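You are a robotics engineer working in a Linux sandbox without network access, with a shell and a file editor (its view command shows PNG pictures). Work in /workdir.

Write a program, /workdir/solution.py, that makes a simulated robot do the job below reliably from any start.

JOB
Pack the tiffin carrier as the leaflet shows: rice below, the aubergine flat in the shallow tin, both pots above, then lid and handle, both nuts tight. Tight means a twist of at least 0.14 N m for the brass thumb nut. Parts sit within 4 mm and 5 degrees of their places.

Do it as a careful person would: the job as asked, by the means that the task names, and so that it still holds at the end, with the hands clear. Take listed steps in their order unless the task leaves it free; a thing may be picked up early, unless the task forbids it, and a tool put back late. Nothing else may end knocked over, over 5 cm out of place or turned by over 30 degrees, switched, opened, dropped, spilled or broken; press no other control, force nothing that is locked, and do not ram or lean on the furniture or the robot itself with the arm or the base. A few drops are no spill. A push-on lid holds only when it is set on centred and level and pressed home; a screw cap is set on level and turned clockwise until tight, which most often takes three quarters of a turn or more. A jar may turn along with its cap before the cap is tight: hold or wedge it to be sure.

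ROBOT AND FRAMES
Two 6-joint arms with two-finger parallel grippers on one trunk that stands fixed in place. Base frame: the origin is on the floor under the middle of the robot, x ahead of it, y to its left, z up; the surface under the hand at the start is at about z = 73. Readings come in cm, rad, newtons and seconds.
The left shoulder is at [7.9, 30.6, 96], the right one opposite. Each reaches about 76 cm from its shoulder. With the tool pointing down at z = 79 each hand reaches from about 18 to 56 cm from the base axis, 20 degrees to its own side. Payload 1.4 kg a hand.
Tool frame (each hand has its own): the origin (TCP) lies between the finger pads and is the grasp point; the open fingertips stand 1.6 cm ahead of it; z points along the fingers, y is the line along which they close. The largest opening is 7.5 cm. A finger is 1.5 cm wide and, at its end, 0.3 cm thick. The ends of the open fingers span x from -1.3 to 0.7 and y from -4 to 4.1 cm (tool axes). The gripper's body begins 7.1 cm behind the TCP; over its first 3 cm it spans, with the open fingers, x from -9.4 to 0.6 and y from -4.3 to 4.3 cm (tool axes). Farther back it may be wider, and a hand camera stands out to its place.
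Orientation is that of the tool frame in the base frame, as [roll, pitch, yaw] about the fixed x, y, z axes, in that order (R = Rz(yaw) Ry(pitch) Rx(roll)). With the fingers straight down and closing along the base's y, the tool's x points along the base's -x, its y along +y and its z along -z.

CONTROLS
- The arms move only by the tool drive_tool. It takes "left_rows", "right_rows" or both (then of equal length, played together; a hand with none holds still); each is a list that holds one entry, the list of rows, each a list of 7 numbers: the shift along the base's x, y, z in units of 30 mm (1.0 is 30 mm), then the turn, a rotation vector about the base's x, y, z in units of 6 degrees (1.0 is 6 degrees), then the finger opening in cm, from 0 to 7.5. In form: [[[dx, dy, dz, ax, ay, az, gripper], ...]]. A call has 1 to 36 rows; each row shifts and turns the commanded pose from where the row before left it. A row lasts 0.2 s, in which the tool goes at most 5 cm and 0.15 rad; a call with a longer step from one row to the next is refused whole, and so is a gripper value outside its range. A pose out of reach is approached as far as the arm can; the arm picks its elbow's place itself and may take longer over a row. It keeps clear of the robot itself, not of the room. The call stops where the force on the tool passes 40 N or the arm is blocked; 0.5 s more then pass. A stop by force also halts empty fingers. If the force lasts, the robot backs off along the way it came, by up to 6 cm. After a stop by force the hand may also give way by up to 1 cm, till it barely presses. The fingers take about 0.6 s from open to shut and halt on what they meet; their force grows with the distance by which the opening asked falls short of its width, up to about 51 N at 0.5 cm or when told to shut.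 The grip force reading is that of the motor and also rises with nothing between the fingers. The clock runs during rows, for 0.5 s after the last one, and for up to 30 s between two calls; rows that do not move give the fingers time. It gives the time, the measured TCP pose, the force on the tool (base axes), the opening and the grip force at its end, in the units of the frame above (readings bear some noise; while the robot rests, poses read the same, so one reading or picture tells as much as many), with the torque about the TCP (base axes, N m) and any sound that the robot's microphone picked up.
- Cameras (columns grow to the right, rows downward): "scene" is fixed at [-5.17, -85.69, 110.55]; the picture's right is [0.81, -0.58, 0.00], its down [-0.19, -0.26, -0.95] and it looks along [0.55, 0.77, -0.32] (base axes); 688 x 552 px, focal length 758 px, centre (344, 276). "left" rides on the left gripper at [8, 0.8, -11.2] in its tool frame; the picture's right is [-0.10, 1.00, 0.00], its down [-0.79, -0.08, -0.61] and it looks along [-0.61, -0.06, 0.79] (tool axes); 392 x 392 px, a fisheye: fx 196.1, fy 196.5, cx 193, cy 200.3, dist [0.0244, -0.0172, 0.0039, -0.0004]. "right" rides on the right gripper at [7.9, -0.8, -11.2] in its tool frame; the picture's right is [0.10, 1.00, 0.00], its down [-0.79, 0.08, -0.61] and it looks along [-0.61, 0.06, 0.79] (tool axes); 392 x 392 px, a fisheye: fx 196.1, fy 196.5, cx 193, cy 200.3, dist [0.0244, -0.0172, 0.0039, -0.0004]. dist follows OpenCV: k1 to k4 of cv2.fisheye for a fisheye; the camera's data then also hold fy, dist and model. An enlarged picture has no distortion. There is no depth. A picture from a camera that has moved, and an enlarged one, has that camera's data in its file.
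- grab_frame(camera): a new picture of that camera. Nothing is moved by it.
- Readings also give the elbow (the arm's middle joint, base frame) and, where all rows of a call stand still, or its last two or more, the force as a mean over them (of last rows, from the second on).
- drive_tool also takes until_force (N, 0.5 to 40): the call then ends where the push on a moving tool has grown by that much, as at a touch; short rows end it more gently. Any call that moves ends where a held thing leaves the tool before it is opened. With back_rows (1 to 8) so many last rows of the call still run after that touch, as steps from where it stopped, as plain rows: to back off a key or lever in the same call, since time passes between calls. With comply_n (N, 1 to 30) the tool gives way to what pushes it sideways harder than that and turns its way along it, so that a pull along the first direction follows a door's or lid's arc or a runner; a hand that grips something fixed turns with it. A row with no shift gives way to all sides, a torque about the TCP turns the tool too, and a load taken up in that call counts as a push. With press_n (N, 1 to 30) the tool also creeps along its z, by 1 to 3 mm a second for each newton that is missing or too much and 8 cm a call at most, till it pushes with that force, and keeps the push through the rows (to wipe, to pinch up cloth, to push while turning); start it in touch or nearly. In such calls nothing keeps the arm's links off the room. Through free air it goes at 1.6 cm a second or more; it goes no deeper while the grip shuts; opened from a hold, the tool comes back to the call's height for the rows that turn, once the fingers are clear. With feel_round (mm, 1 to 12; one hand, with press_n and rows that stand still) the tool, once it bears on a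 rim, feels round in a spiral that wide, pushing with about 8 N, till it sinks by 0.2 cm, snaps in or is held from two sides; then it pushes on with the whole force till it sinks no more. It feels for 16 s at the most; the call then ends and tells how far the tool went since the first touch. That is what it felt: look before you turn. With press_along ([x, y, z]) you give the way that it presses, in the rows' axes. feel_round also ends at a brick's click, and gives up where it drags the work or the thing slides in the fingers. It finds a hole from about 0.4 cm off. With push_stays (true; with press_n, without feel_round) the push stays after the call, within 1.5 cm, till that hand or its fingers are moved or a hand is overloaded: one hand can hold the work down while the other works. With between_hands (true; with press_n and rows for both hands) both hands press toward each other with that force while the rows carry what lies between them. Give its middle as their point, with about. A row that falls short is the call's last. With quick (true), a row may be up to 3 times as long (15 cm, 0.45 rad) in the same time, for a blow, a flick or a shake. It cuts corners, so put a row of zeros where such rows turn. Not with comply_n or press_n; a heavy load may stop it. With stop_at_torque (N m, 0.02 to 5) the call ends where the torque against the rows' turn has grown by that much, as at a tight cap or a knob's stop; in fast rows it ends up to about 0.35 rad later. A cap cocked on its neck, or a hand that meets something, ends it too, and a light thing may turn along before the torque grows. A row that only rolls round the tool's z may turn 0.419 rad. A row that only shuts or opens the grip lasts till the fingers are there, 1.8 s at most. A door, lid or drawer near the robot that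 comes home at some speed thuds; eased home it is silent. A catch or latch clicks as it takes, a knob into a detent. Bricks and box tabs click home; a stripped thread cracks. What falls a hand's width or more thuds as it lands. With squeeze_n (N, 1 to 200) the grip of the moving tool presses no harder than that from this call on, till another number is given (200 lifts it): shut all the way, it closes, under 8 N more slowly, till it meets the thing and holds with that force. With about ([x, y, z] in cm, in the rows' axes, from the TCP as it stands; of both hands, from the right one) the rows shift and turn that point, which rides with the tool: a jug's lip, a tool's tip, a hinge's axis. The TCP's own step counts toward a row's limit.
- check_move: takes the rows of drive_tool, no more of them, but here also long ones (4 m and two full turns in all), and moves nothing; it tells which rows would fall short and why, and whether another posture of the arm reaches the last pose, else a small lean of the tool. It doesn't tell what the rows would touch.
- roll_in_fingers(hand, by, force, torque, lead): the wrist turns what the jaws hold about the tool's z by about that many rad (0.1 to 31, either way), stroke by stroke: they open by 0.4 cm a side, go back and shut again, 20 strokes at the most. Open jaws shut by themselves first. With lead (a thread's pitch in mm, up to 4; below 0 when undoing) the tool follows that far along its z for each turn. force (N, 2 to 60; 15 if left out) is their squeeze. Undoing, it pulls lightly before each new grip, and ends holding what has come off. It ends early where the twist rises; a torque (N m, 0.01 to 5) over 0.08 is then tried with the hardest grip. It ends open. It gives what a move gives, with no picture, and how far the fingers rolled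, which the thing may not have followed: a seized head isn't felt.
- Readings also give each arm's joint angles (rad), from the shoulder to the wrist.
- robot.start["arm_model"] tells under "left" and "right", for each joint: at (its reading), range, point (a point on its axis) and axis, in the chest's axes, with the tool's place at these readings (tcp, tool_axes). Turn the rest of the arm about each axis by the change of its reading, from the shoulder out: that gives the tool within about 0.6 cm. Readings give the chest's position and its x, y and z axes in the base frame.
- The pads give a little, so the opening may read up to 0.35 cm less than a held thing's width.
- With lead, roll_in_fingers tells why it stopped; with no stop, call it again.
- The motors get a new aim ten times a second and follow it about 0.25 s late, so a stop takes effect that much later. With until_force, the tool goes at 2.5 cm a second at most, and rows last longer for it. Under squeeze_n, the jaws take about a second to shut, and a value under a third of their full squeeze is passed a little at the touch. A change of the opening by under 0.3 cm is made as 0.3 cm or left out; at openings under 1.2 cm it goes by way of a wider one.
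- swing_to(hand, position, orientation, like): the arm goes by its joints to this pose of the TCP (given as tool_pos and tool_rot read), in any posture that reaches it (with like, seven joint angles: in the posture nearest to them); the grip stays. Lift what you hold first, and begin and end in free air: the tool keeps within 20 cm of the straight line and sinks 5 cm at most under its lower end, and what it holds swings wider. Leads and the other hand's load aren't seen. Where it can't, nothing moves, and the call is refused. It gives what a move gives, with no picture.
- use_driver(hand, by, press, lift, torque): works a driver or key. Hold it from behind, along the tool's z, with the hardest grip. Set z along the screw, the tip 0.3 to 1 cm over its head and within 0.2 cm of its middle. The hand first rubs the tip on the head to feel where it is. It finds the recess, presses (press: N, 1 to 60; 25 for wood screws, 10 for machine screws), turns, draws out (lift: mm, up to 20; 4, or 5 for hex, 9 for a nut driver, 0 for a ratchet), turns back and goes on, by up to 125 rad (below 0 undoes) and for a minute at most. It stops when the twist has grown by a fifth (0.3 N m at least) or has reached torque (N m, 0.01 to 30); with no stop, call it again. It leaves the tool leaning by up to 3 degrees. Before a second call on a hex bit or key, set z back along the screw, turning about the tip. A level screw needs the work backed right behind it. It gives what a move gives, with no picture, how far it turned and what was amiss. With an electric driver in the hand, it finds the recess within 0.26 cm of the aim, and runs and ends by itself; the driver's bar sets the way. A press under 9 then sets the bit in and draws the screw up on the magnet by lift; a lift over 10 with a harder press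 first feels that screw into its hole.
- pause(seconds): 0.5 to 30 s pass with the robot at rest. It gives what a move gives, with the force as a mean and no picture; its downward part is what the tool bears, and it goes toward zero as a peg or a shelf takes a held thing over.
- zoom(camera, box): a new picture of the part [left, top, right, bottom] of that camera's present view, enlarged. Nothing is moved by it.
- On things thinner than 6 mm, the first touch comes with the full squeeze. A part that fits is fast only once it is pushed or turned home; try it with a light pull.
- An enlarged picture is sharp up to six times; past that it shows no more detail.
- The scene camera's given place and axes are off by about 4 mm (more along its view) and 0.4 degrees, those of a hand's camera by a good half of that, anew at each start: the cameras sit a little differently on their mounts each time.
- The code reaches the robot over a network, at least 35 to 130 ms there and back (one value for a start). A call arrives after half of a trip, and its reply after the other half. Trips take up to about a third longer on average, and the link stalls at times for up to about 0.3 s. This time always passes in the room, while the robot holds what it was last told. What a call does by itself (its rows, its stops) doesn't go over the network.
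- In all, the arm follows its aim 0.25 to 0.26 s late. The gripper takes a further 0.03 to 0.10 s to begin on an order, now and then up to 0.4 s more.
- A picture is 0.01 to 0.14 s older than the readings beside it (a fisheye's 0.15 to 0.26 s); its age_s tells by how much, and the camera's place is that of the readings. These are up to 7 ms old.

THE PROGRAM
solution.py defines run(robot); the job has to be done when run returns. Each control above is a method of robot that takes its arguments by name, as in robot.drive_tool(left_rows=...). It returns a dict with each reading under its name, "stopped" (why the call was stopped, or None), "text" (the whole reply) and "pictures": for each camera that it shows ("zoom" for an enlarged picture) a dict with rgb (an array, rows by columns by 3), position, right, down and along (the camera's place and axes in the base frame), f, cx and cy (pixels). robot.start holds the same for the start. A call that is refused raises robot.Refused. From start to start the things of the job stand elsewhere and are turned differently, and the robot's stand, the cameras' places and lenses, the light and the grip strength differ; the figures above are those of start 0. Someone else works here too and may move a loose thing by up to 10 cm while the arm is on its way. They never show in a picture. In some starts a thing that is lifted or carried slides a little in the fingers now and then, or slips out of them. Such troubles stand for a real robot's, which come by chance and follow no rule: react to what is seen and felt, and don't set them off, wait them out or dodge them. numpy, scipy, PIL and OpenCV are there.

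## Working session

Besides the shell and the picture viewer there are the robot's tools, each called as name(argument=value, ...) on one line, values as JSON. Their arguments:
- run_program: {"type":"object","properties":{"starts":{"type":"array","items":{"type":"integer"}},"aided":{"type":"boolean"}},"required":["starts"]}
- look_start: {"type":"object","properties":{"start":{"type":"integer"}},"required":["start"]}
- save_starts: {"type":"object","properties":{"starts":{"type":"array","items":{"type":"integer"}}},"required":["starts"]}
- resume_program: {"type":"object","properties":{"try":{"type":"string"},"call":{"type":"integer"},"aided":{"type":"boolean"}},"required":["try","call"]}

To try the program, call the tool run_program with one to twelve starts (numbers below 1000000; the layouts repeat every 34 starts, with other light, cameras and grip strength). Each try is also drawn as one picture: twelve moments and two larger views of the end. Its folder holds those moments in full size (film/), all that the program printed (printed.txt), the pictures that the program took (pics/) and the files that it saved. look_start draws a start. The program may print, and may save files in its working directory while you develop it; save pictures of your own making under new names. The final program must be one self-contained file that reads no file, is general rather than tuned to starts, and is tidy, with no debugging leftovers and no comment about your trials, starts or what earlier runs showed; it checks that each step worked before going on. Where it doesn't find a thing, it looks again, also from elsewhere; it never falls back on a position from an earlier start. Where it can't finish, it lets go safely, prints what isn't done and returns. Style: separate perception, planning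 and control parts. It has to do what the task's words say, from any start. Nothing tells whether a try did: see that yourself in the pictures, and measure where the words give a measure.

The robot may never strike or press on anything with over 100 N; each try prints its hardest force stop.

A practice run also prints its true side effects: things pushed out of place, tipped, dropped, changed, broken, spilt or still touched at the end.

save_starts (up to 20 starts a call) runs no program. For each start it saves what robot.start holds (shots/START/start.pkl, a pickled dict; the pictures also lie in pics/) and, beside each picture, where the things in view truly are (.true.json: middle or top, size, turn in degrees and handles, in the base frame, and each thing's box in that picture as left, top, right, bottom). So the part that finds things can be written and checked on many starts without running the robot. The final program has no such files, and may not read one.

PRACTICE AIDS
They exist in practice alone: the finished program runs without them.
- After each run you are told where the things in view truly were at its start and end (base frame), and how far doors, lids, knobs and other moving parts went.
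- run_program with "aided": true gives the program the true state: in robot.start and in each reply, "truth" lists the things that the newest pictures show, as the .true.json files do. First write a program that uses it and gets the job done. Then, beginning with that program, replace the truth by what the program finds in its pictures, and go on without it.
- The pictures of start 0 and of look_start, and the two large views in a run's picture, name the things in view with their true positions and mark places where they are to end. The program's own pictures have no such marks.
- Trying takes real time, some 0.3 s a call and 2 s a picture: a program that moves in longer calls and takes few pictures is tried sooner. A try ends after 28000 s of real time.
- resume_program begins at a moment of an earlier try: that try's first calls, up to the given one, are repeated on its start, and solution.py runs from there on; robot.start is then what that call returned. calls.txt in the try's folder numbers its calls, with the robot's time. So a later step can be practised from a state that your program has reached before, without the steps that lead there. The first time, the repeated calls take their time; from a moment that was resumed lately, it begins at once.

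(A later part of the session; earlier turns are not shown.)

```bash
cd /workdir; cat src/34_eye.py src/40_kinematics.py src/42_grips.py
```

```text
# =============================================================================
# Perception: finding and following the things with a hand's camera
# =============================================================================

CELL = 0.3  # cm per cell of a view from above
DOUBTS = (0.35, 1.0)


def from_above(view, camera, layers, xs, ys, height):
    """A picture's layers laid on a level plane, and which cells the picture shows."""
    grid = np.dstack([*np.meshgrid(xs, ys), np.full((len(ys), len(xs)), height)])
    pixels, shown = view.project(carry(inverse(camera), grid))
    return sample(layers, pixels), shown


def gathered(layer, points, weights):
    """For each cell, the weighted mean of a layer at some points around it."""
    cells = np.round(points[:, :2] / CELL).astype(int)
    half = abs(cells).max()
    kernel = np.zeros((2 * half + 1, 2 * half + 1), np.float32)
    np.add.at(kernel, (half + cells[:, 1], half + cells[:, 0]), weights / len(points))
    return cv2.filter2D(layer, -1, kernel, borderType=cv2.BORDER_CONSTANT)


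def sightings(view, camera, shape, floor, xs, ys):
    """Places where a picture seems to show a shape upright, as (score, pose)."""
    level = shape.face[0, 2]
    layers = np.dstack([view.paint(shape.paint), view.tones(None)])
    layers, shown = from_above(view, camera, layers, xs, ys, floor + level)
    strength, facing = gradients(np.ascontiguousarray(layers[..., 1:]))
    strength = shown * ramp(strength, FAINT_EDGE, 2 * CLEAR_EDGE)
    cosine, sine, paint = strength * np.cos(2 * facing), strength * np.sin(2 * facing), shown * layers[..., 0]
    points, tangents, _ = shape.outline(1000 * EZ)
    keep = abs(points[:, 2] - level) < 0.5
    across = np.arctan2(tangents[keep, 0], -tangents[keep, 1])
    yaws = np.arange(0, np.pi, 5 * DEG) if shape.symmetry else [0.0]
    scores = []
    for yaw in yaws:
        turn = rot(EZ * yaw).T
        scores.append(gathered(cosine, points[keep] @ turn, np.cos(2 * (across + yaw)))
                      + gathered(sine, points[keep] @ turn, np.sin(2 * (across + yaw)))
                      + (0.5 if shape.paint in COLOURED else 0.2) * gathered(paint, shape.face @ turn, 1.0))
    best, found = np.max(scores, axis=0), []
    for _ in range(6):
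        row, column = np.unravel_index(best.argmax(), best.shape)
        if best[row, column] > 0.42:
            yaw = yaws[np.argmax([score[row, column] for score in scores])]
            found.append((best[row, column], upright(xs[column], ys[row], floor, yaw)))
        cv2.circle(best, (int(column), int(row)), int(max(shape.radius, 2.2) / CELL), 0, -1)
    return found


class Eye:
    """The camera of one hand. All that it sees goes into the estimate."""

    def __init__(self, robot, estimate, hand):
        self.robot, self.estimate, self.hand = robot, estimate, hand
        self.gains = np.ones(3)
        self.view = View(robot.start['pictures'][hand.side])
        hand.mount = inverse(hand.reading) @ self.view.reading
        self.camera = estimate.add('camera')
        estimate.put(self.camera, hand.mount, spread_of(0.2, 0.2, 0.3, 0.3), hand)

    def develop(self, picture):
        view = View(picture, self.gains)
        self.estimate.hand_moved(self.hand, view.reading @ inverse(self.hand.mount))
        return view

    def snap(self):
        side = self.hand.side
        self.view = self.develop(self.robot.grab_frame(camera=side)['pictures'][side])
        return self.view

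    def close_up(self, centre, radius):
        """An enlarged picture of the ball about a point."""
        towards = carry(inverse(self.camera.pose), centre)
        rim = unit(carry(pose(towards, tipping(towards)), ring(radius, 0, 16)))
        wanted = rim[:, :2] / rim[:, 2:].clip(0.5)
        low, high = wanted.min(0), wanted.max(0)
        pixel, half = self.view.project(np.r_[(low + high) / 2, 1])[0], 30.0
        # The enlarged picture is flat, and spans the corners of the box that is asked for.
        for _ in range(12):
            corners = self.view.rays(pixel + half * np.array(list(itertools.product(ENDS, ENDS))))
            corners = corners[:, :2] / corners[:, 2:].clip(0.2)
            scale = half / np.ptp(corners, axis=0).max()
            pixel = pixel + scale * (low + high - corners.min(0) - corners.max(0)) / 2
            half = max(33.0, (half + scale * (high - low).max()) / 2)
        half = min(half, self.view.size.min() / 2)
        pixel = pixel.clip(half, self.view.size - half)
        area = np.r_[pixel - half, pixel + half].round().astype(int).tolist()
        return self.develop(self.robot.zoom(camera=self.hand.side, box=area)['pictures']['zoom'])

    def fit(self, view, shape, place, spread, item=None):
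        return Fit(view, shape, inverse(self.camera.pose) @ place, spread,
                   self.estimate.screens(self.camera, shape, place, item))

    def track(self, view, item, doubts=()):
        """Fits a thing or the hand where it is expected, and takes in a good fit.

        `doubts` are distances by which it may have slid or tipped; one is believed if it fits far better.
        """
        spread, moved = self.estimate.spread(item, self.camera), None
        fit = self.fit(view, item.shape, item.pose, spread, item)
        for doubt in doubts:
            if fit.share > 0.3 and not (fit.good and fit.quality > 0.8):
                extra = item.shape.spread(doubt, doubt, *[doubt / np.hypot(item.shape.radius, 2) / DEG] * 2)
                wider = self.fit(view, item.shape, item.pose, spread + extra, item)
                if wider.good and wider.quality > 0.5 and wider.merit > fit.merit + 0.1:
                    fit, moved = wider, extra
        if moved is not None:
            self.estimate.loosen(item, moved)
        if fit.good:
            self.estimate.absorb(self.camera, item, fit)
        return fit

    def look(self):
        """Takes a picture and follows what is large enough in it; gives the fits by thing."""
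        view = self.snap()
        sizes = {body: body.shape.extent / np.linalg.norm(body.centre - self.camera.pose[:3, 3])
                 for body in self.estimate.things}
        return {body: self.track(view, body) for body in sorted(sizes, key=sizes.get, reverse=True)
                if sizes[body] > 0.07}

    def examine(self, body):
        return self.track(self.close_up(body.centre, body.shape.extent + 2), body, DOUBTS)

    def find_board(self):
        """Places the board on the green of the last picture."""
        xs, ys = np.arange(0.0, 100), np.arange(-80.0, 80)
        green, shown = from_above(self.view, self.camera.pose, self.view.paint('board'), xs, ys, BOARD_Z)
        cover = cv2.boxFilter(shown * (green - 0.3), -1, (2 * BOARD_HALF).astype(int).tolist())
        row, column = np.unravel_index(cover.argmax(), cover.shape)
        board = self.estimate.board
        self.estimate.put(board, upright(xs[column], ys[row], TABLE_Z), spread_of(2.5, 0.02, 0.02, 3))
        board.known = self.track(self.view, board).good

    def find_platter(self):
        platter = self.estimate.platter
        for _, place in [] if platter.known else self.leads(PLATTER)[:1]:
            fit = self.fit(self.view, PLATTER, place, PLATTER.spread(0.4, 0.6, 2, 3))
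            if fit.convincing and fit.quality > 0.75 and fit.share > 0.45:
                self.estimate.put(platter, place, PLATTER.spread(2, 0.02, 0.05, 5))
                self.estimate.absorb(self.camera, platter, fit)
                for body in self.estimate.things:
                    if body.shape not in FIXED and PLATTER.distance(carry(inverse(place), body.pose[:3, 3])) < 1.5:
                        body.known = False

    def calibrate(self):
        """Learns the camera's colour cast from the board and its mount from the fingers."""
        green = self.view.smooth[self.view.paint('green') > 0.5]
        if len(green) > 2000:
            self.gains *= BOARD_COLOUR / np.median(green / green[:, 1:2], axis=0)
        self.track(self.view, self.hand)

    def leads(self, shape):
        xs, ys = (np.arange(middle - half - 14, middle + half + 14, CELL)
                  for middle, half in zip(self.estimate.board.pose[:2, 3], BOARD_HALF))
        ys = ys[abs(ys - self.camera.pose[1, 3]) < 40]
        return sightings(self.view, self.camera.pose, shape, BOARD_Z, xs, ys)

    def sight_line(self, shape, place):
        return carry(place, shape.face[0] * EZ) - self.camera.pose[:3, 3]

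    def recognise(self, view, shape, place):
        """Fits of a shape near a sighting, as (merit, fit, whether it stands flat)."""
        ray = self.sight_line(shape, place)
        face, ray = self.camera.pose[:3, 3] + ray, ray / ray[2]
        shift = adjoint(inverse(place) @ self.camera.pose)
        doubt = np.diag(shift @ self.estimate.spread(self.camera) @ shift.T)

        def attempt(guess, across, tilt, up):
            spread = shape.spread(across, 0.1, np.hypot(tilt, doubt[3:5].max() ** 0.5 / DEG), 3)
            along = ray @ guess[:3, :3]
            spread[:3, :3] += (up ** 2 + doubt[2]) * np.outer(along, along)
            return self.fit(view, shape, guess, spread)

        found, sure = [], False
        for height in np.unique(self.estimate.floor(face + disc(2.5, 0))):
            flat = pose(place[:3, 3] + ray * (height - place[2, 3]), place[:3, :3])
            under = self.estimate.floor(carry(flat, ring(0.4 * shape.radius, 0, 8)))
            if under.max() == height:
                fit = attempt(flat, 0.4, 0.5, 0.1)
                found.append((fit.merit + 0.05, fit, True))
                sure |= under.min() > TABLE_Z and under.min() == height and fit.quality > 0.6
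        if shape.paint in COLOURED and not sure:
            for axis in [EZ, *ring(0.5, 0.87, 6), *(ring(1, 0, 8) if shape is NUT else ())]:
                leaning = pose(face - axis * shape.height * (0.5 if shape is NUT else 1), tipping(axis))
                fit = attempt(leaning, 0.35, 11, 0.8)
                found.append((fit.merit - 0.04 * (1 - axis[2]), fit, False))
        return found

    def discover(self):
        """Searches the last picture for the things whose places are not known."""
        estimate = self.estimate
        self.find_platter()
        shapes = dict.fromkeys(body.shape for body in estimate.missing if body.shape not in FIXED)
        leads = [(score, shape, place) for shape in shapes for score, place in self.leads(shape)]
        leads = [lead[1:] for lead in sorted(leads, key=lambda lead: -lead[0] - 0.03 * lead[1].radius)]

        def aside(one, other):
            return np.linalg.norm(np.cross(self.sight_line(*one), unit(self.sight_line(*other))))

        for lead in leads:
            shape, place = lead
            wanted = {body.shape: body for body in estimate.missing}
            if shape not in wanted or any(
                    aside(lead, (body.shape, body.pose)) < body.shape.face[:, 1].max() + 0.5
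                    for body in estimate.things if body.shape not in FIXED):
                continue
            rough = self.fit(self.view, shape, place, shape.spread(0.4, 0.6, 2, 3))
            if rough.share < 0.7 or rough.merit < (0.6 if shape.paint in COLOURED else 0.7):
                continue
            close = self.close_up(carry(place, shape.middle), shape.extent + 1.5)
            found = [result for rival in leads
                     if rival[0] in wanted and aside(lead, rival) < 1.5 and rival[0].radius > 0.7 * shape.radius
                     for result in self.recognise(close, *rival)]
            # The dal in its pot may pass for a round, but no round passes for a pot.
            _, fit, flat = max(found, key=lambda result: result[0] - 0.15 * (result[1].shape is ROUND),
                               default=(0, None, False))
            if fit and fit.convincing:
                spread = fit.shape.spread(2, 0.02, 0.05, 5) if flat else fit.shape.spread(1, 1, 11, 0)
                estimate.put(wanted[fit.shape], self.camera.pose @ (fit.guess if flat else fit.pose), spread)
                estimate.absorb(self.camera, wanted[fit.shape], fit)


# =============================================================================
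# Planning: reach
# =============================================================================

DOWN = np.diag([-1.0, 1.0, -1.0])
SIDES = {'left': 1, 'right': -1}
JOINTS = [0, 1, 3, 4, 5, 6]


def hand_pose(position, yaw=0.0, lean=0.0):
    """Fingers down; yaw turns the hand, lean tips the fingers away from the camera."""
    return pose(position, rot(EZ * yaw) @ DOWN @ rot(-EY * lean))


class Linkage:
    """The joints of one arm, solved in closed form from the tool's pose."""

    def __init__(self, model, chest):
        points = np.array(model['point'])[JOINTS] + chest
        axes = np.array(model['axis'])[JOINTS]
        tool = pose(np.add(model['tcp'], chest), np.array(model['tool_axes']).T)
        wrist = points[5] + axes[5] * ((points[4] - points[5]) @ axes[5])
        self.base = np.r_[points[0, :2], points[1, 2]]
        self.links = np.linalg.norm(np.diff([self.base, *points[1:4], wrist], axis=0), axis=1)
        self.wrist = carry(inverse(tool), wrist)
        angles, own_axes, _ = self.solve(tool)
        sign = np.sign((own_axes * axes).sum(1))[:, None]
        travel = np.array(model['range'])[JOINTS] - np.array(model['at'])[JOINTS, None]
        self.limits = np.sort(angles[:, None] + sign * travel)
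        self.limits[2, 0] = max(self.limits[2, 0], 0.35)  # keeps the elbow bent

    def solve(self, tool):
        """Angle, axis and a point of each joint, for one pose or many."""
        offset, upper, fore, last = self.links
        x, z = tool[..., :3, 0], tool[..., :3, 2]
        wrist = tool[..., :3, 3] + tool[..., :3, :3] @ self.wrist
        out = unit((wrist - self.base) * [1, 1, 0])
        pitch = np.cross(EZ, out)
        link = unit(z - pitch * (z * pitch).sum(-1, keepdims=True))
        swivel = np.cross(pitch, link)
        shoulder, knuckle = self.base + offset * out, wrist - last * link
        ahead, up = ((knuckle - shoulder) * out).sum(-1), (knuckle - shoulder)[..., 2]
        cosine = (ahead ** 2 + up ** 2 - upper ** 2 - fore ** 2) / (2 * upper * fore)
        bend = np.arccos(np.clip(cosine, -1, 1))
        lift = np.arctan2(ahead, up) - np.arctan2(fore * np.sin(bend), upper + fore * np.cos(bend))
        slope = np.arctan2((link * out).sum(-1), link[..., 2]) % (2 * np.pi)
        elbow = shoulder + upper * (out * np.sin(lift)[..., None] + EZ * np.cos(lift)[..., None])
        angles = [np.arctan2(out[..., 1], out[..., 0]), lift, bend, slope - lift - bend,
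                  np.arctan2((np.cross(link, z) * swivel).sum(-1), (link * z).sum(-1)),
                  np.arctan2((np.cross(swivel, x) * z).sum(-1), (swivel * x).sum(-1))]
        return (np.stack(angles, -1),
                np.stack([EZ + 0 * z, pitch, pitch, pitch, swivel, z], -2),
                np.stack([self.base + 0 * z, shoulder, elbow, knuckle, wrist, wrist], -2))


# =============================================================================
# Planning: grips, and the room that a hand needs
# =============================================================================

OPEN = 7.5
ROOMY = 2.0  # more clearance than this is of no further use
LEANS = np.radians([0, 11, -11, 22, -22, 33, -30])


class Grips:
    """The ways to hold a shape, as tool poses in its frame.

    `poses[turn, kind]` runs over the turns that leave the shape looking the
    same. Each of `spots` is (pose, cost) of the top of what the fingers pinch;
    they go `depth` below it.
    """

    def __init__(self, shape, width, squeeze, depth, spots, offset=0.2):
        self.width, self.squeeze, self.depth = width, squeeze, depth
        self.before, self.after = min(width + 2.0, OPEN), width + (2.0 if width < 3 else 0.7)
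        tip, *corners, _ = FINGER[0]
        kinds, costs = [], []
        for (spot, cost), lean in itertools.product(spots, LEANS):
            tool = hand_pose((0, 0, 0), 0, lean) @ pose((offset, 0, depth / 2 - tip))
            lowest = carry(tool, [(x, 0, tip) for x in corners])[:, 2].min()
            kinds.append(spot @ raised(tool, -depth - lowest))
            costs.append(cost + 3 * lean ** 2)
        turns = np.linspace(0, 2 * np.pi, shape.symmetry or 24, endpoint=False)
        self.poses = np.array([turned(yaw) for yaw in turns])[:, None] @ np.array(kinds)
        self.costs = np.array(costs)


def on_top(height):
    return [(pose(EZ * height), 0.0)]


def wall_grips(tin, depth):
    wall = pose((0, (TIN_RADIUS + TIN_BORE) / 2, tin.height))
    return Grips(tin, 0.25, 200, depth,
                 [(turned(aside) @ wall @ turned(flip), 1.5 * abs(aside))
                  for aside in np.radians([0, 12, -12, 26, -26, 45, -45, 62, -62]) for flip in (0, np.pi)], 0.4)


GRIPS = {
    FRAME: Grips(FRAME, 0.6, 200, 4.0, [(at_rod(1, ROD_HEIGHT) @ turned(yaw), 5 * np.cos(yaw) ** 2)
                                        for yaw in np.arange(0, 2 * np.pi, 15 * DEG)], 0.6),
    RICE_TIN: wall_grips(RICE_TIN, 1.4),
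    SHALLOW_TIN: wall_grips(SHALLOW_TIN, 2.0),
    DEEP_TIN: wall_grips(DEEP_TIN, 2.2),
    ROUND: Grips(ROUND, 4.75, 3.5, 1.35, on_top(1.7)),
    DAL_POT: Grips(DAL_POT, 5.6, 15, 1.9, on_top(3.37)),
    CHUTNEY_POT: Grips(CHUTNEY_POT, 5.6, 15, 1.9, on_top(3.37)),
    LID: Grips(LID, 2.6, 25, 1.3, on_top(2.43)),
    BAR: Grips(BAR, 1.5, 30, 2.0, on_top(4.95)),
    NUT: Grips(NUT, 2.5, 20, 1.15, on_top(1.6), 0.0),
}


@cache
def hand_balls(opening):
    """Centres in the tool's frame and radii of balls that fill the gripper.

    They grow with the distance from the fingertips, as the doubt about them does.
    """
    sections = np.array(FINGER[::-1]).T
    balls = []
    for z in (1.42, 1.0, 0.55, 0.1, -0.4, -0.9, -1.5, -2.2, -3.0, -3.9, -4.8, -5.8):
        back, front, thick = (np.interp(z, sections[0], values) for values in sections[1:])
        balls += [(x, end * (opening + thick) / 2, z, thick / 2) for end in ENDS
                  for x in np.linspace(back + thick / 2, front - thick / 2, 3 if z > -1 else 5)]
    balls += [(x, y, -7.7, 1.1) for x in np.linspace(-8.3, -0.5, 5) for y in np.linspace(-3.4, 3.4, 4)]
    balls += [(-4.4, 0, z, 3.2) for z in (-11, -14, -17, -20)]
    balls += [(x, 0, -12.8, 0.7) for x in (0.5, 2.5, 4.5, 6.5)] + [(8.8, 0, -12.5, 2.3)]
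    balls = np.array(balls)
    return balls[:, :3], balls[:, 3] + 0.03 * np.linalg.norm(balls[:, [0, 2]] - (0, 1.5), axis=1)


def arm_balls(hand, tools, opening):
    """Centres and radii of balls that fill a hand and its wrist at some tool poses."""
    centres, radii = hand_balls(round(opening, 1))
    _, axes, points = hand.linkage.solve(tools)
    wrist = np.stack([points[..., 4, :] - 4.5 * axes[..., 4, :], points[..., 3, :]], -2)
    centres = centres @ np.swapaxes(tools[..., :3, :3], -1, -2) + tools[..., None, :3, 3]
    return np.concatenate([centres, wrist], -2), np.r_[radii, 4.2, 4.5]


def clearance(centres, radii, shape, place):
    """How far each set of balls stays from a shape at some place."""
    points = carry(inverse(place), centres)
    radii = np.broadcast_to(radii, points.shape[:-1])
    gaps = np.full(radii.shape, ROOMY)
    near = ((np.hypot(points[..., 0], points[..., 1]) < shape.radius + radii + ROOMY)
            & (points[..., 2] < shape.height + radii + ROOMY))
    if near.any():
        gaps[near] = np.minimum(shape.distance(points[near]) - radii[near], ROOMY)
    return gaps.min(-1)


def tightness(room, least, scale):
    """A cost that grows as some room runs out."""
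    return np.where(room > least, scale / np.maximum(room, least), np.inf)


def reach_costs(hand, tools):
    return tightness(hand.room(tools), 0.05, 0.15)


def clearance_costs(hand, tools, rise, opening, obstacles):
    column = raised(tools[..., None, :, :], np.linspace(0, rise, 1 + int(rise / 4)))
    balls = arm_balls(hand, column, opening)
    return sum(tightness(clearance(*balls, *obstacle).min(-1), 0.06, 0.35) - 0.35 / ROOMY
               for obstacle in obstacles)


def descent_costs(hand, tools, rise, opening, obstacles):
    """The cost of coming straight down by `rise` to each of some tool poses."""
    costs = np.maximum(reach_costs(hand, tools), reach_costs(hand, raised(tools, rise)))
    within = np.isfinite(costs)
    costs[within] += clearance_costs(hand, tools[within], rise, opening, obstacles)
    return costs
```

```bash
cd /workdir; cat src/44_plan.py src/50_arm.py
```

```text
# =============================================================================
# Planning: who takes a thing how, where it goes, and by which way
# =============================================================================

APPROACH = 4.5  # height from which a hand comes down on a loose thing
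OVER_RODS = ROD_HEIGHT + 1.2
DETOUR = 4.0  # cost of setting a thing down on the way
STROKE = 7  # steps of 15 degrees through which a hand turns a nut
ON_BOARD = ((*-BOARD_HALF, BOARD_HEIGHT), BOARD_HALF)  # corners in the board's frame
BESIDE_BOARD = ((-18, -54, 0), (18, -39.5))

Move = namedtuple('Move', 'cost hand grip goal')
NO_MOVE = Move(np.inf, None, None, None)


def cheapest(moves):
    return min(moves, key=lambda move: move.cost, default=NO_MOVE)


def with_stroke(costs):
    """For each grip on a nut, the worst cost on a clockwise stroke from there."""
    return np.max([np.roll(costs, step, -2) for step in range(STROKE + 1)], axis=0) + 1e3 * abs(LEANS)


def heading(hand, tool):
    """A hand's yaw, counted without the jump at half a turn."""
    out = hand.linkage.solve(tool)[0][0]
    return out + wrap(np.arctan2(-tool[0, 1], tool[1, 1]) - out)


def leg(hand, start, end):
    """Poses along a straight line."""
    swing = heading(hand, end) - heading(hand, start)
    unswung = pose(end[:3, 3], rot(-EZ * swing) @ end[:3, :3])
    distance, angle = gap(start, unswung)
    path = []
    for share in np.linspace(0, 1, 2 + int(max(distance / 1.5, (abs(swing) + angle) / 0.12))):
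        step = between(start, unswung, share)
        path.append(pose(step[:3, 3], rot(EZ * swing * share) @ step[:3, :3]))


def drawn_in(hand, tool):
    """A pose, brought toward the shoulder if that puts it in easy reach."""
    inward = unit((hand.linkage.base - tool[:3, 3]) * (1, 1, 0))
    options = np.array([pose(inward * way) @ tool for way in (0, 2, 4, -3, 7, -6, 10, 14, 18)])
    return options[np.minimum(hand.room(options), 0.1).argmax()]


def elbow_room(shape, spots, others):
    """Seen from above, how far a shape at each of some spots is from some other placed shapes."""
    def cells(points):
        return np.round((points[..., :2] + (0, 90)) / CELL).astype(np.int32).clip(0, 599)

    free = np.ones((600, 600), np.uint8)
    for other, place in others:
        cv2.fillConvexPoly(free, cv2.convexHull(cells(carry(place, other.skin()))), 0)
    room = CELL * cv2.distanceTransform(free, cv2.DIST_L2, 5).clip(max=99)
    points = np.vstack([np.unique((shape.skin() * (2, 2, 0)).round(), axis=0) / 2, shape.face, shape.middle])
    under = cells(np.swapaxes(spots @ np.c_[points, np.ones(len(points))].T, 1, 2))
    return room[under[..., 1], under[..., 0]].min(1)


class Planner:
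    """Weighs reach and clearance on what the estimate holds; it moves nothing."""

    def __init__(self, estimate, carrier):
        self.estimate, self.carrier = estimate, carrier
        self.rests = {hand: hand_pose((27, 30 * SIDES[hand.side], 100)) for hand in estimate.hands}

    def obstacles(self, hand=None, without=()):
        """What a hand has to keep clear of while the other one rests."""
        found = [(body.shape, body.pose) for body in self.estimate.things
                 if body not in without and body.parent is None]
        found += [(hand_shape(OPEN), rest) for other, rest in self.rests.items() if hand not in (other, None)]
        if self.estimate.board.known:
            found.append((FURNITURE, self.estimate.board.pose))
        return found + [(STAND, np.eye(4))]

    def pick_costs(self, hand, body, place=None, without=()):
        """The cost of each grip on a thing where it is, or would be."""
        place, grips = body.pose if place is None else place, GRIPS[body.shape]
        tools = place @ grips.poses
        cameras = (raised(tools, APPROACH) @ hand.mount)[..., :3, 3]
        blind = STAND.hides(place[:3, 3], cameras.reshape(-1, 3), 1.0).reshape(tools.shape[:2])
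        obstacles = self.obstacles(hand, [body, *without]) + [(body.shape, place)]
        return descent_costs(hand, tools, APPROACH, grips.before, obstacles) + grips.costs + 2 * blind

    def packing(self, hand, body, goal, place=None):
        """A hand's best way to take a thing straight to its place in the carrier."""
        grips = GRIPS[body.shape]
        costs = descent_costs(hand, self.carrier.pose @ goal @ grips.poses, OVER_RODS - goal[2, 3],
                              grips.after, self.obstacles(hand, [body]))
        return self.paired(hand, grips, self.pick_costs(hand, body, place),
                           with_stroke(costs) if body.shape is NUT else costs, goal)

    def reseating(self, hand, body, goal):
        """A hand's best way to put right, without turning it, a thing that sits badly in the carrier."""
        grips, yaw = GRIPS[body.shape], yaw_of(levelled(inverse(self.carrier.pose) @ body.pose))
        goal = goal @ turned(np.pi * round(yaw / np.pi) if body.shape.symmetry else yaw)
        costs = grips.costs + sum(
            descent_costs(hand, place @ grips.poses, OVER_RODS - goal[2, 3], grips.after, self.obstacles(hand, [body]))
            for place in (body.pose, self.carrier.pose @ goal))
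        return Move(costs.min(), hand, grips.poses.reshape(-1, 4, 4)[costs.argmin()], goal)

    def roomiest(self, shape, goal):
        """The place near the leaflet's where a thing keeps best clear of a tin's wall and of what it holds."""
        if shape not in (ROUND, DAL_POT, CHUTNEY_POT):
            return goal
        shifts = strip(*[np.linspace(-0.6, 0.6, 31)] * 2, 0)
        room = self.carrier.shape.distance(carry(goal, ring(shape.radius, 1.0, 48)) + shifts[:, None]).min(1)
        enough = TIN_BORE - shape.radius - apart(goal, np.eye(4))
        return pose(shifts[(room.clip(max=enough) - 0.05 * np.linalg.norm(shifts, axis=1)).argmax()]) @ goal

    @staticmethod
    def paired(hand, grips, taking, leaving, goal):
        """The grip that suits both ends; the thing may arrive turned by its symmetry."""
        total = taking.min(0) + leaving.min(0)
        kind = total.argmin()
        first, last = (grips.poses[costs[:, kind].argmin(), kind] for costs in (taking, leaving))
        return Move(total[kind], hand, first, goal @ last @ inverse(first))

    def spots(self, shape, step, areas):
        """Poses in which a shape stands wholly on one of some level areas."""
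        found = []
        for (low, high), turn in itertools.product(areas, range(6 if shape.symmetry else 1)):
            half = carry(turned(turn * np.pi / 6), shape.face).max(0) + 1.0
            xs, ys = (np.arange(low[k] + half[k], high[k] - half[k], step) for k in (0, 1))
            found += [upright(x, y, low[2], turn * np.pi / 6) for x in xs for y in ys]
        return self.estimate.board.pose @ np.array(found)

    def setting_down(self, hand, body, spots, taking):
        grips, obstacles = GRIPS[body.shape], self.obstacles(hand, [body])
        return [self.paired(hand, grips, taking,
                            descent_costs(hand, spot @ grips.poses, APPROACH, grips.after, obstacles), spot)
                for spot in spots]

    def parking_spots(self, body, kept_free=None):
        """Some free spots on the board, in easy reach first."""
        spots = self.spots(body.shape, 1.5, [ON_BOARD, BESIDE_BOARD])
        low = [(other.shape, other.pose) for other in self.estimate.things if other not in (body, self.estimate.board)]
        tall = [(FRAME, self.carrier.pose if kept_free is None else kept_free)] if body is not self.carrier else []
        room = np.minimum(elbow_room(body.shape, spots, low), elbow_room(body.shape, spots, tall) - 1.5)
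        far = np.sort([apart(spots, pose(hand.linkage.base)) for hand in self.estimate.hands], axis=0)
        costs = (tightness(room, 0.8, 4.0) + (far[0] - 38).clip(0) / 3 + (far[1] - 40).clip(0, 15) / 4
                 + (24 + body.shape.radius - spots[:, 0, 3]).clip(0) / 3)
        chosen = []
        for _ in range(14 if body.shape.symmetry else 7):
            if np.isfinite(costs.min()):
                chosen.append(spots[costs.argmin()])
                costs[(apart(spots, chosen[-1]) < 7) & (abs(spots[:, :3, 0] @ chosen[-1][:3, 0]) > 0.8)] = np.inf
        return chosen

    def parking(self, body, goal, kept_free=None):
        """The best way to set a thing down where it can be packed from; the cost is that of both moves."""
        spots, moves = self.parking_spots(body, kept_free), []
        for hand in self.estimate.hands:
            taking = self.pick_costs(hand, body)
            if np.isfinite(taking.min()):
                moves += self.setting_down(hand, body, spots, taking)
        best = NO_MOVE
        for move in sorted(moves, key=lambda move: move.cost):
            if move.cost + 1.5 < best.cost:
                onward = min(self.packing(hand, body, goal, move.goal).cost if kept_free is None
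                             else self.pick_costs(hand, body, move.goal).min() for hand in self.estimate.hands)
                best = cheapest([best, move._replace(cost=move.cost + onward)])
        return best

    def refuge(self, hand, body):
        """Where a hand can set down what it holds, as it holds it."""
        turns = np.array([turned(yaw) for yaw in np.arange(12) * np.pi / 6])
        spots = (np.array(self.parking_spots(body))[:, None] @ turns).reshape(-1, 4, 4)
        costs = descent_costs(hand, spots @ inverse(body.local), APPROACH, GRIPS[body.shape].after, self.obstacles(hand))
        return spots[costs.argmin()]

    def site_costs(self, sites, body, goal, stack):
        """For each site of the frame: the cost of packing a part, and how much the frame is in its way."""
        grips, frame, rise = GRIPS[body.shape], self.carrier.pose, OVER_RODS - goal[2, 3]
        packing, taken = np.full(len(sites), 50.0), []
        for hand in self.estimate.hands:
            taking = self.pick_costs(hand, body, without=[self.carrier])
            leaving = clearance_costs(hand, frame @ goal @ grips.poses, 0, grips.after, [(stack, frame)])
            usable = leaving + grips.costs < 4
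            leaving = np.where(usable, leaving, np.inf) + np.zeros((len(sites), 1, 1))
            leaving[:, usable] += [reach_costs(hand, raised(site @ goal, rise) @ grips.poses[usable]) for site in sites]
            leaving = (with_stroke(leaving) if body.shape is NUT else leaving).min(1)
            packing = np.minimum(packing, (leaving + np.minimum(taking.min(0), grips.costs + DETOUR + 1)).min(1))
            taken += [(cost, hand, grip) for cost, grip in zip(taking.ravel(), grips.poses.reshape(-1, 4, 4))]
        taken.sort(key=lambda option: option[0])
        hindrance = np.full(len(sites), np.inf if np.isfinite(taken[0][0]) else 0)
        for cost, hand, grip in taken[:12]:
            centres, radii = arm_balls(hand, body.pose @ grip, grips.before)
            centres = (centres - sites[:, None, :3, 3]) @ sites[:, :3, :3]
            if np.isfinite(cost):
                hindrance = np.minimum(hindrance, cost - taken[0][0] - 0.5
                                       + tightness(clearance(centres, radii + 0.7, PACKED, np.eye(4)), 0.1, 1.0))
        return packing, hindrance + tightness(elbow_room(FRAME, sites, [(body.shape, body.pose)]), 1.4, 2.0)

    def site(self, parts):
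        """Where the frame is best packed, unless that is where it stands, and what is in the way there."""
        spots = self.spots(FRAME, 2.5, [ON_BOARD])
        spots = spots[(spots[:, 0, 3] > 30) & (spots[:, 0, 3] < 45) & (abs(spots[:, 1, 3]) < 15)]
        sites = np.array([self.carrier.pose, *spots])
        costs, stack, in_way = np.r_[0, np.full(len(spots), DETOUR)], FRAME, {}
        for body, goal in parts:
            packing, hindrance = self.site_costs(sites, body, goal, stack)
            costs += packing + hindrance.clip(max=DETOUR + 1)
            in_way[body] = hindrance > DETOUR + 1
            stack = stack.joined(body.shape, goal)
        choice = costs.argmin()
        return (sites[choice], [body for body in in_way if in_way[body][choice]]) if choice else (None, [])

    def route(self, hand, end):
        """The shortest clear way to a pose: up, across and down."""
        start, load, obstacles = hand.pose, self.estimate.load(hand), self.obstacles(hand)
        skin = carry(load.local, load.shape.skin()) if load else np.zeros((0, 3))

        def gaps(path):
            centres, radii = arm_balls(hand, path, hand.opening)
            centres = np.hstack([centres, skin @ np.swapaxes(path[:, :3, :3], 1, 2) + path[:, None, :3, 3]])
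            return np.array([clearance(centres, np.pad(radii, (0, len(skin))), *other) for other in obstacles])

        at_ends = gaps(np.array([start, end])).T[..., None].clip(max=0.5) - 0.2
        least_room = min(0.03, hand.room(start) - 0.02, hand.room(end) - 0.02)

        def risk(path):
            # Near its ends, a way need not be much clearer than they are.
            wanted = np.minimum(*(clear + 0.3 * apart(path, place) + 2 * abs(path - place)[:, :3, :3].max((1, 2))
                                  for clear, place in zip(at_ends, (start, end)))).clip(max=1.6)
            return 60 * (wanted - gaps(path)).max().clip(0) + 2000 * (least_room - hand.room(path)).max().clip(0)

        def length(path):
            return np.linalg.norm(np.diff(path[:, :3, 3], axis=0), axis=1).sum()

        def climbs(place):
            legs = [leg(hand, place, drawn_in(hand, raised(place, rise)) if rise else place)
                    for rise in (0, 2.5, 5, 8, 12, 16, 21) if place[2, 3] + rise < 104 or not rise]
            return [(length(path) + risk(path), path) for path in legs]

        options = []
        for (up_cost, up), (down_cost, down) in itertools.product(climbs(start), climbs(end)):
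            across = leg(hand, up[-1], down[-1])
            side = unit(np.cross(EZ, (down[-1] - up[-1])[:3, 3]))
            for bend in (0, 7, -7):
                bent = across.copy()
                bent[:, :3, 3] += bend * np.outer(np.sin(np.linspace(0, np.pi, len(bent))), side)
                options.append((up_cost + down_cost + length(bent), up, bent, down[::-1]))
        best_cost, best = np.inf, None
        for cost, up, across, down in sorted(options, key=lambda option: option[0]):
            if cost < best_cost and (total := cost + risk(across)) < best_cost:
                best_cost, best = total, np.vstack([up, across, down])
        return best if best_cost < length(best) + 80 else None

    def lookouts(self, hand, target):
        """Poses high over the table from which a hand's camera sees a point, the best first."""
        tools = np.array([hand_pose((x, y * SIDES[hand.side], 99.5), yaw * DEG, lean * DEG)
                          for x in range(22, 53, 6) for y in range(4, 50, 6)
                          for yaw in range(-90, 91, 30) for lean in (-15, 0, 15, 32)])
        cameras = tools @ hand.mount
        seen = (np.linalg.inv(tools) @ np.r_[target, 1])[:, :3]
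        sight = seen - hand.mount[:3, 3]
        costs = (tightness(hand.room(tools), 0.12, 0.1) + ((np.linalg.norm(sight, axis=1) - 34) / 8) ** 2
                 + 8 * (1 - unit(sight) @ unit(EZ - 0.25 * EX))
                 + 5 * hand_shape(OPEN).hides(hand.mount[:3, 3], seen, 1.5)
                 + 5 * STAND.hides(target, cameras[:, :3, 3], 1.5))
        order = np.argsort(costs)[:150]
        tools, costs = tools[order], costs[order]
        costs += 10 * clearance_costs(hand, tools, 0, OPEN, self.obstacles(hand))
        found = []
        for _ in range(3):
            if np.isfinite(costs.min()):
                found.append(tools[costs.argmin()])
                costs[apart(tools @ hand.mount, found[-1] @ hand.mount) < 14] = np.inf
        return found

    def watch(self, site):
        """Lets each resting hand look at the tops of the rods from the side."""
        for hand in self.rests:
            spots = np.array([(x, y * SIDES[hand.side], 99.5) for x in range(26, 56, 3) for y in range(16, 46, 3)])
            tools = np.array([hand_pose(spot, np.arctan2(*(site[:3, 3] - spot)[1::-1]), lean * DEG)
                              for spot in spots for lean in (35, 45, 55)])
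            sight = unit((np.linalg.inv(tools) @ site @ (0, 0, ROD_HEIGHT + 2, 1))[:, :3] - hand.mount[:3, 3])
            costs = (tightness(hand.room(tools), 0.12, 0.1) + ((apart(tools, site) - 30) / 3) ** 2
                     + 10 * (-0.4 - sight[:, 0]).clip(0))
            self.rests[hand] = tools[costs.argmin()]


# =============================================================================
# Control: one arm
# =============================================================================

FAST, CAREFUL, SLOW = 3.2, 2.2, 0.7  # cm a row
TURN_LENGTH = 25.0  # cm of travel that take as long as a turn of one rad
WRIST_SLACK = 1.4 * DEG
STILL, TCP = np.zeros(6), np.zeros(3)


class Setback(Exception):
    """A step did not work out."""


class Arm:
    """Drives one hand through true poses."""

    def __init__(self, robot, estimate, side):
        self.robot, self.estimate, self.side = robot, estimate, side
        self.hand = estimate.add_hand(side, Linkage(robot.start['arm_model'][side], robot.start['chest position']))
        self.opening = OPEN
        self.note(robot.start)
        self.eye = Eye(robot, estimate, self.hand)

    def note(self, reply):
        self.hand.opening = reply[f'{self.side}_grip_width']
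        turn = Rotation.from_euler('xyz', reply[f'{self.side}_tool_rot']).as_matrix()
        self.estimate.hand_moved(self.hand, pose(reply[f'{self.side}_tool_pos'], turn))
        return reply.get('stopped')

    def play(self, steps, **options):
        """Sends steps, each a shift and a rotation vector; tells why they were stopped, if they were."""
        rows = [np.r_[step[:3] / 3, step[3:] / (6 * DEG), self.opening].round(5).tolist() for step in steps]
        for first in range(0, len(rows), 36):
            reply = self.robot.drive_tool(**{f'{self.side}_rows': [rows[first:first + 36]]}, **options)
            if self.note(reply):
                return reply['stopped']
        return None

    def steps_along(self, path, speed):
        """Steps from the present reading through some true poses, gentle at both ends."""
        path = [self.hand.pose, *path]
        ways = np.cumsum([0] + [1e-6 + max(np.multiply(gap(*pair), (1, TURN_LENGTH))) for pair in zip(path, path[1:])])
        count = int(ways[-1] / speed) + (2 if ways[-1] > speed else 1)
        paces = np.minimum(np.arange(count) + 1, count - np.arange(count)).clip(max=2)
        places = np.interp(np.cumsum(paces) / paces.sum() * ways[-1], ways, np.arange(len(path)) - 1e-9)
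        readings = [self.hand.reading] + [
            self.hand.reading_for(between(*path[int(place):int(place) + 2], place % 1)) for place in places]
        return [np.r_[(new - old)[:3, 3], rotvec(new[:3, :3] @ old[:3, :3].T)]
                for old, new in zip(readings, readings[1:])]

    def follow(self, path, speed, rest=2):
        if stopped := self.play(self.steps_along(path, speed) + [STILL] * rest):
            raise Setback(stopped)

    def nudge(self, centre, shift, yaw):
        """Shifts a point of the tool by the three large joints, since those of the wrist stick."""
        reading = self.hand.reading
        _, axes, points = self.hand.linkage.solve(reading)
        angles = np.zeros(6)
        angles[:3] = np.linalg.solve(np.cross(axes, carry(reading, centre) - points)[:3].T, shift)
        angles[5] = (angles[0] - yaw) * (abs(yaw) > 0.25 * DEG)
        step = np.r_[angles @ np.cross(axes, reading[:3, 3] - points), angles @ axes]
        if stopped := self.play([step, STILL, STILL]):
            raise Setback(stopped)

    def miss(self, target, centre):
        """The shift of a point of the tool and the turn that are still to be made."""
        return (carry(target, centre) - carry(self.hand.pose, centre),
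                rotvec(target[:3, :3] @ self.hand.pose[:3, :3].T))

    def approach(self, target, speed, centre=TCP):
        """Goes straight to a pose, but leaves out a turn that is too small for the wrist."""
        shift, turn = self.miss(target, centre)
        self.follow([target if np.linalg.norm(turn) > WRIST_SLACK else pose(shift) @ self.hand.pose], speed)

    def settle(self, target, tolerance, centre=TCP, reach=1.0, tries=6):
        """Brings the soft arm to a pose, as judged within some reach of a point of the tool.

        Tells how far off it stays.
        """
        for left in range(tries, -1, -1):
            shift, turn = self.miss(target, centre)
            off = np.linalg.norm(np.r_[shift * (1, 1, 0.5), reach * turn[2]])
            crooked = np.linalg.norm(turn) > WRIST_SLACK and left > tries - 3
            if not left or off < tolerance and not crooked:
                return off
            if crooked or off > 0.5 or shift[2] < -0.4:
                self.approach(target, SLOW if off < 1 else CAREFUL, centre)
            else:
                self.nudge(centre, shift, turn[2] * (reach * abs(turn[2]) > tolerance / 2))

    def grip(self, opening, squeeze=200):
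        if opening != self.opening:
            self.opening = opening
            self.play([STILL] * 2, squeeze_n=squeeze)
```

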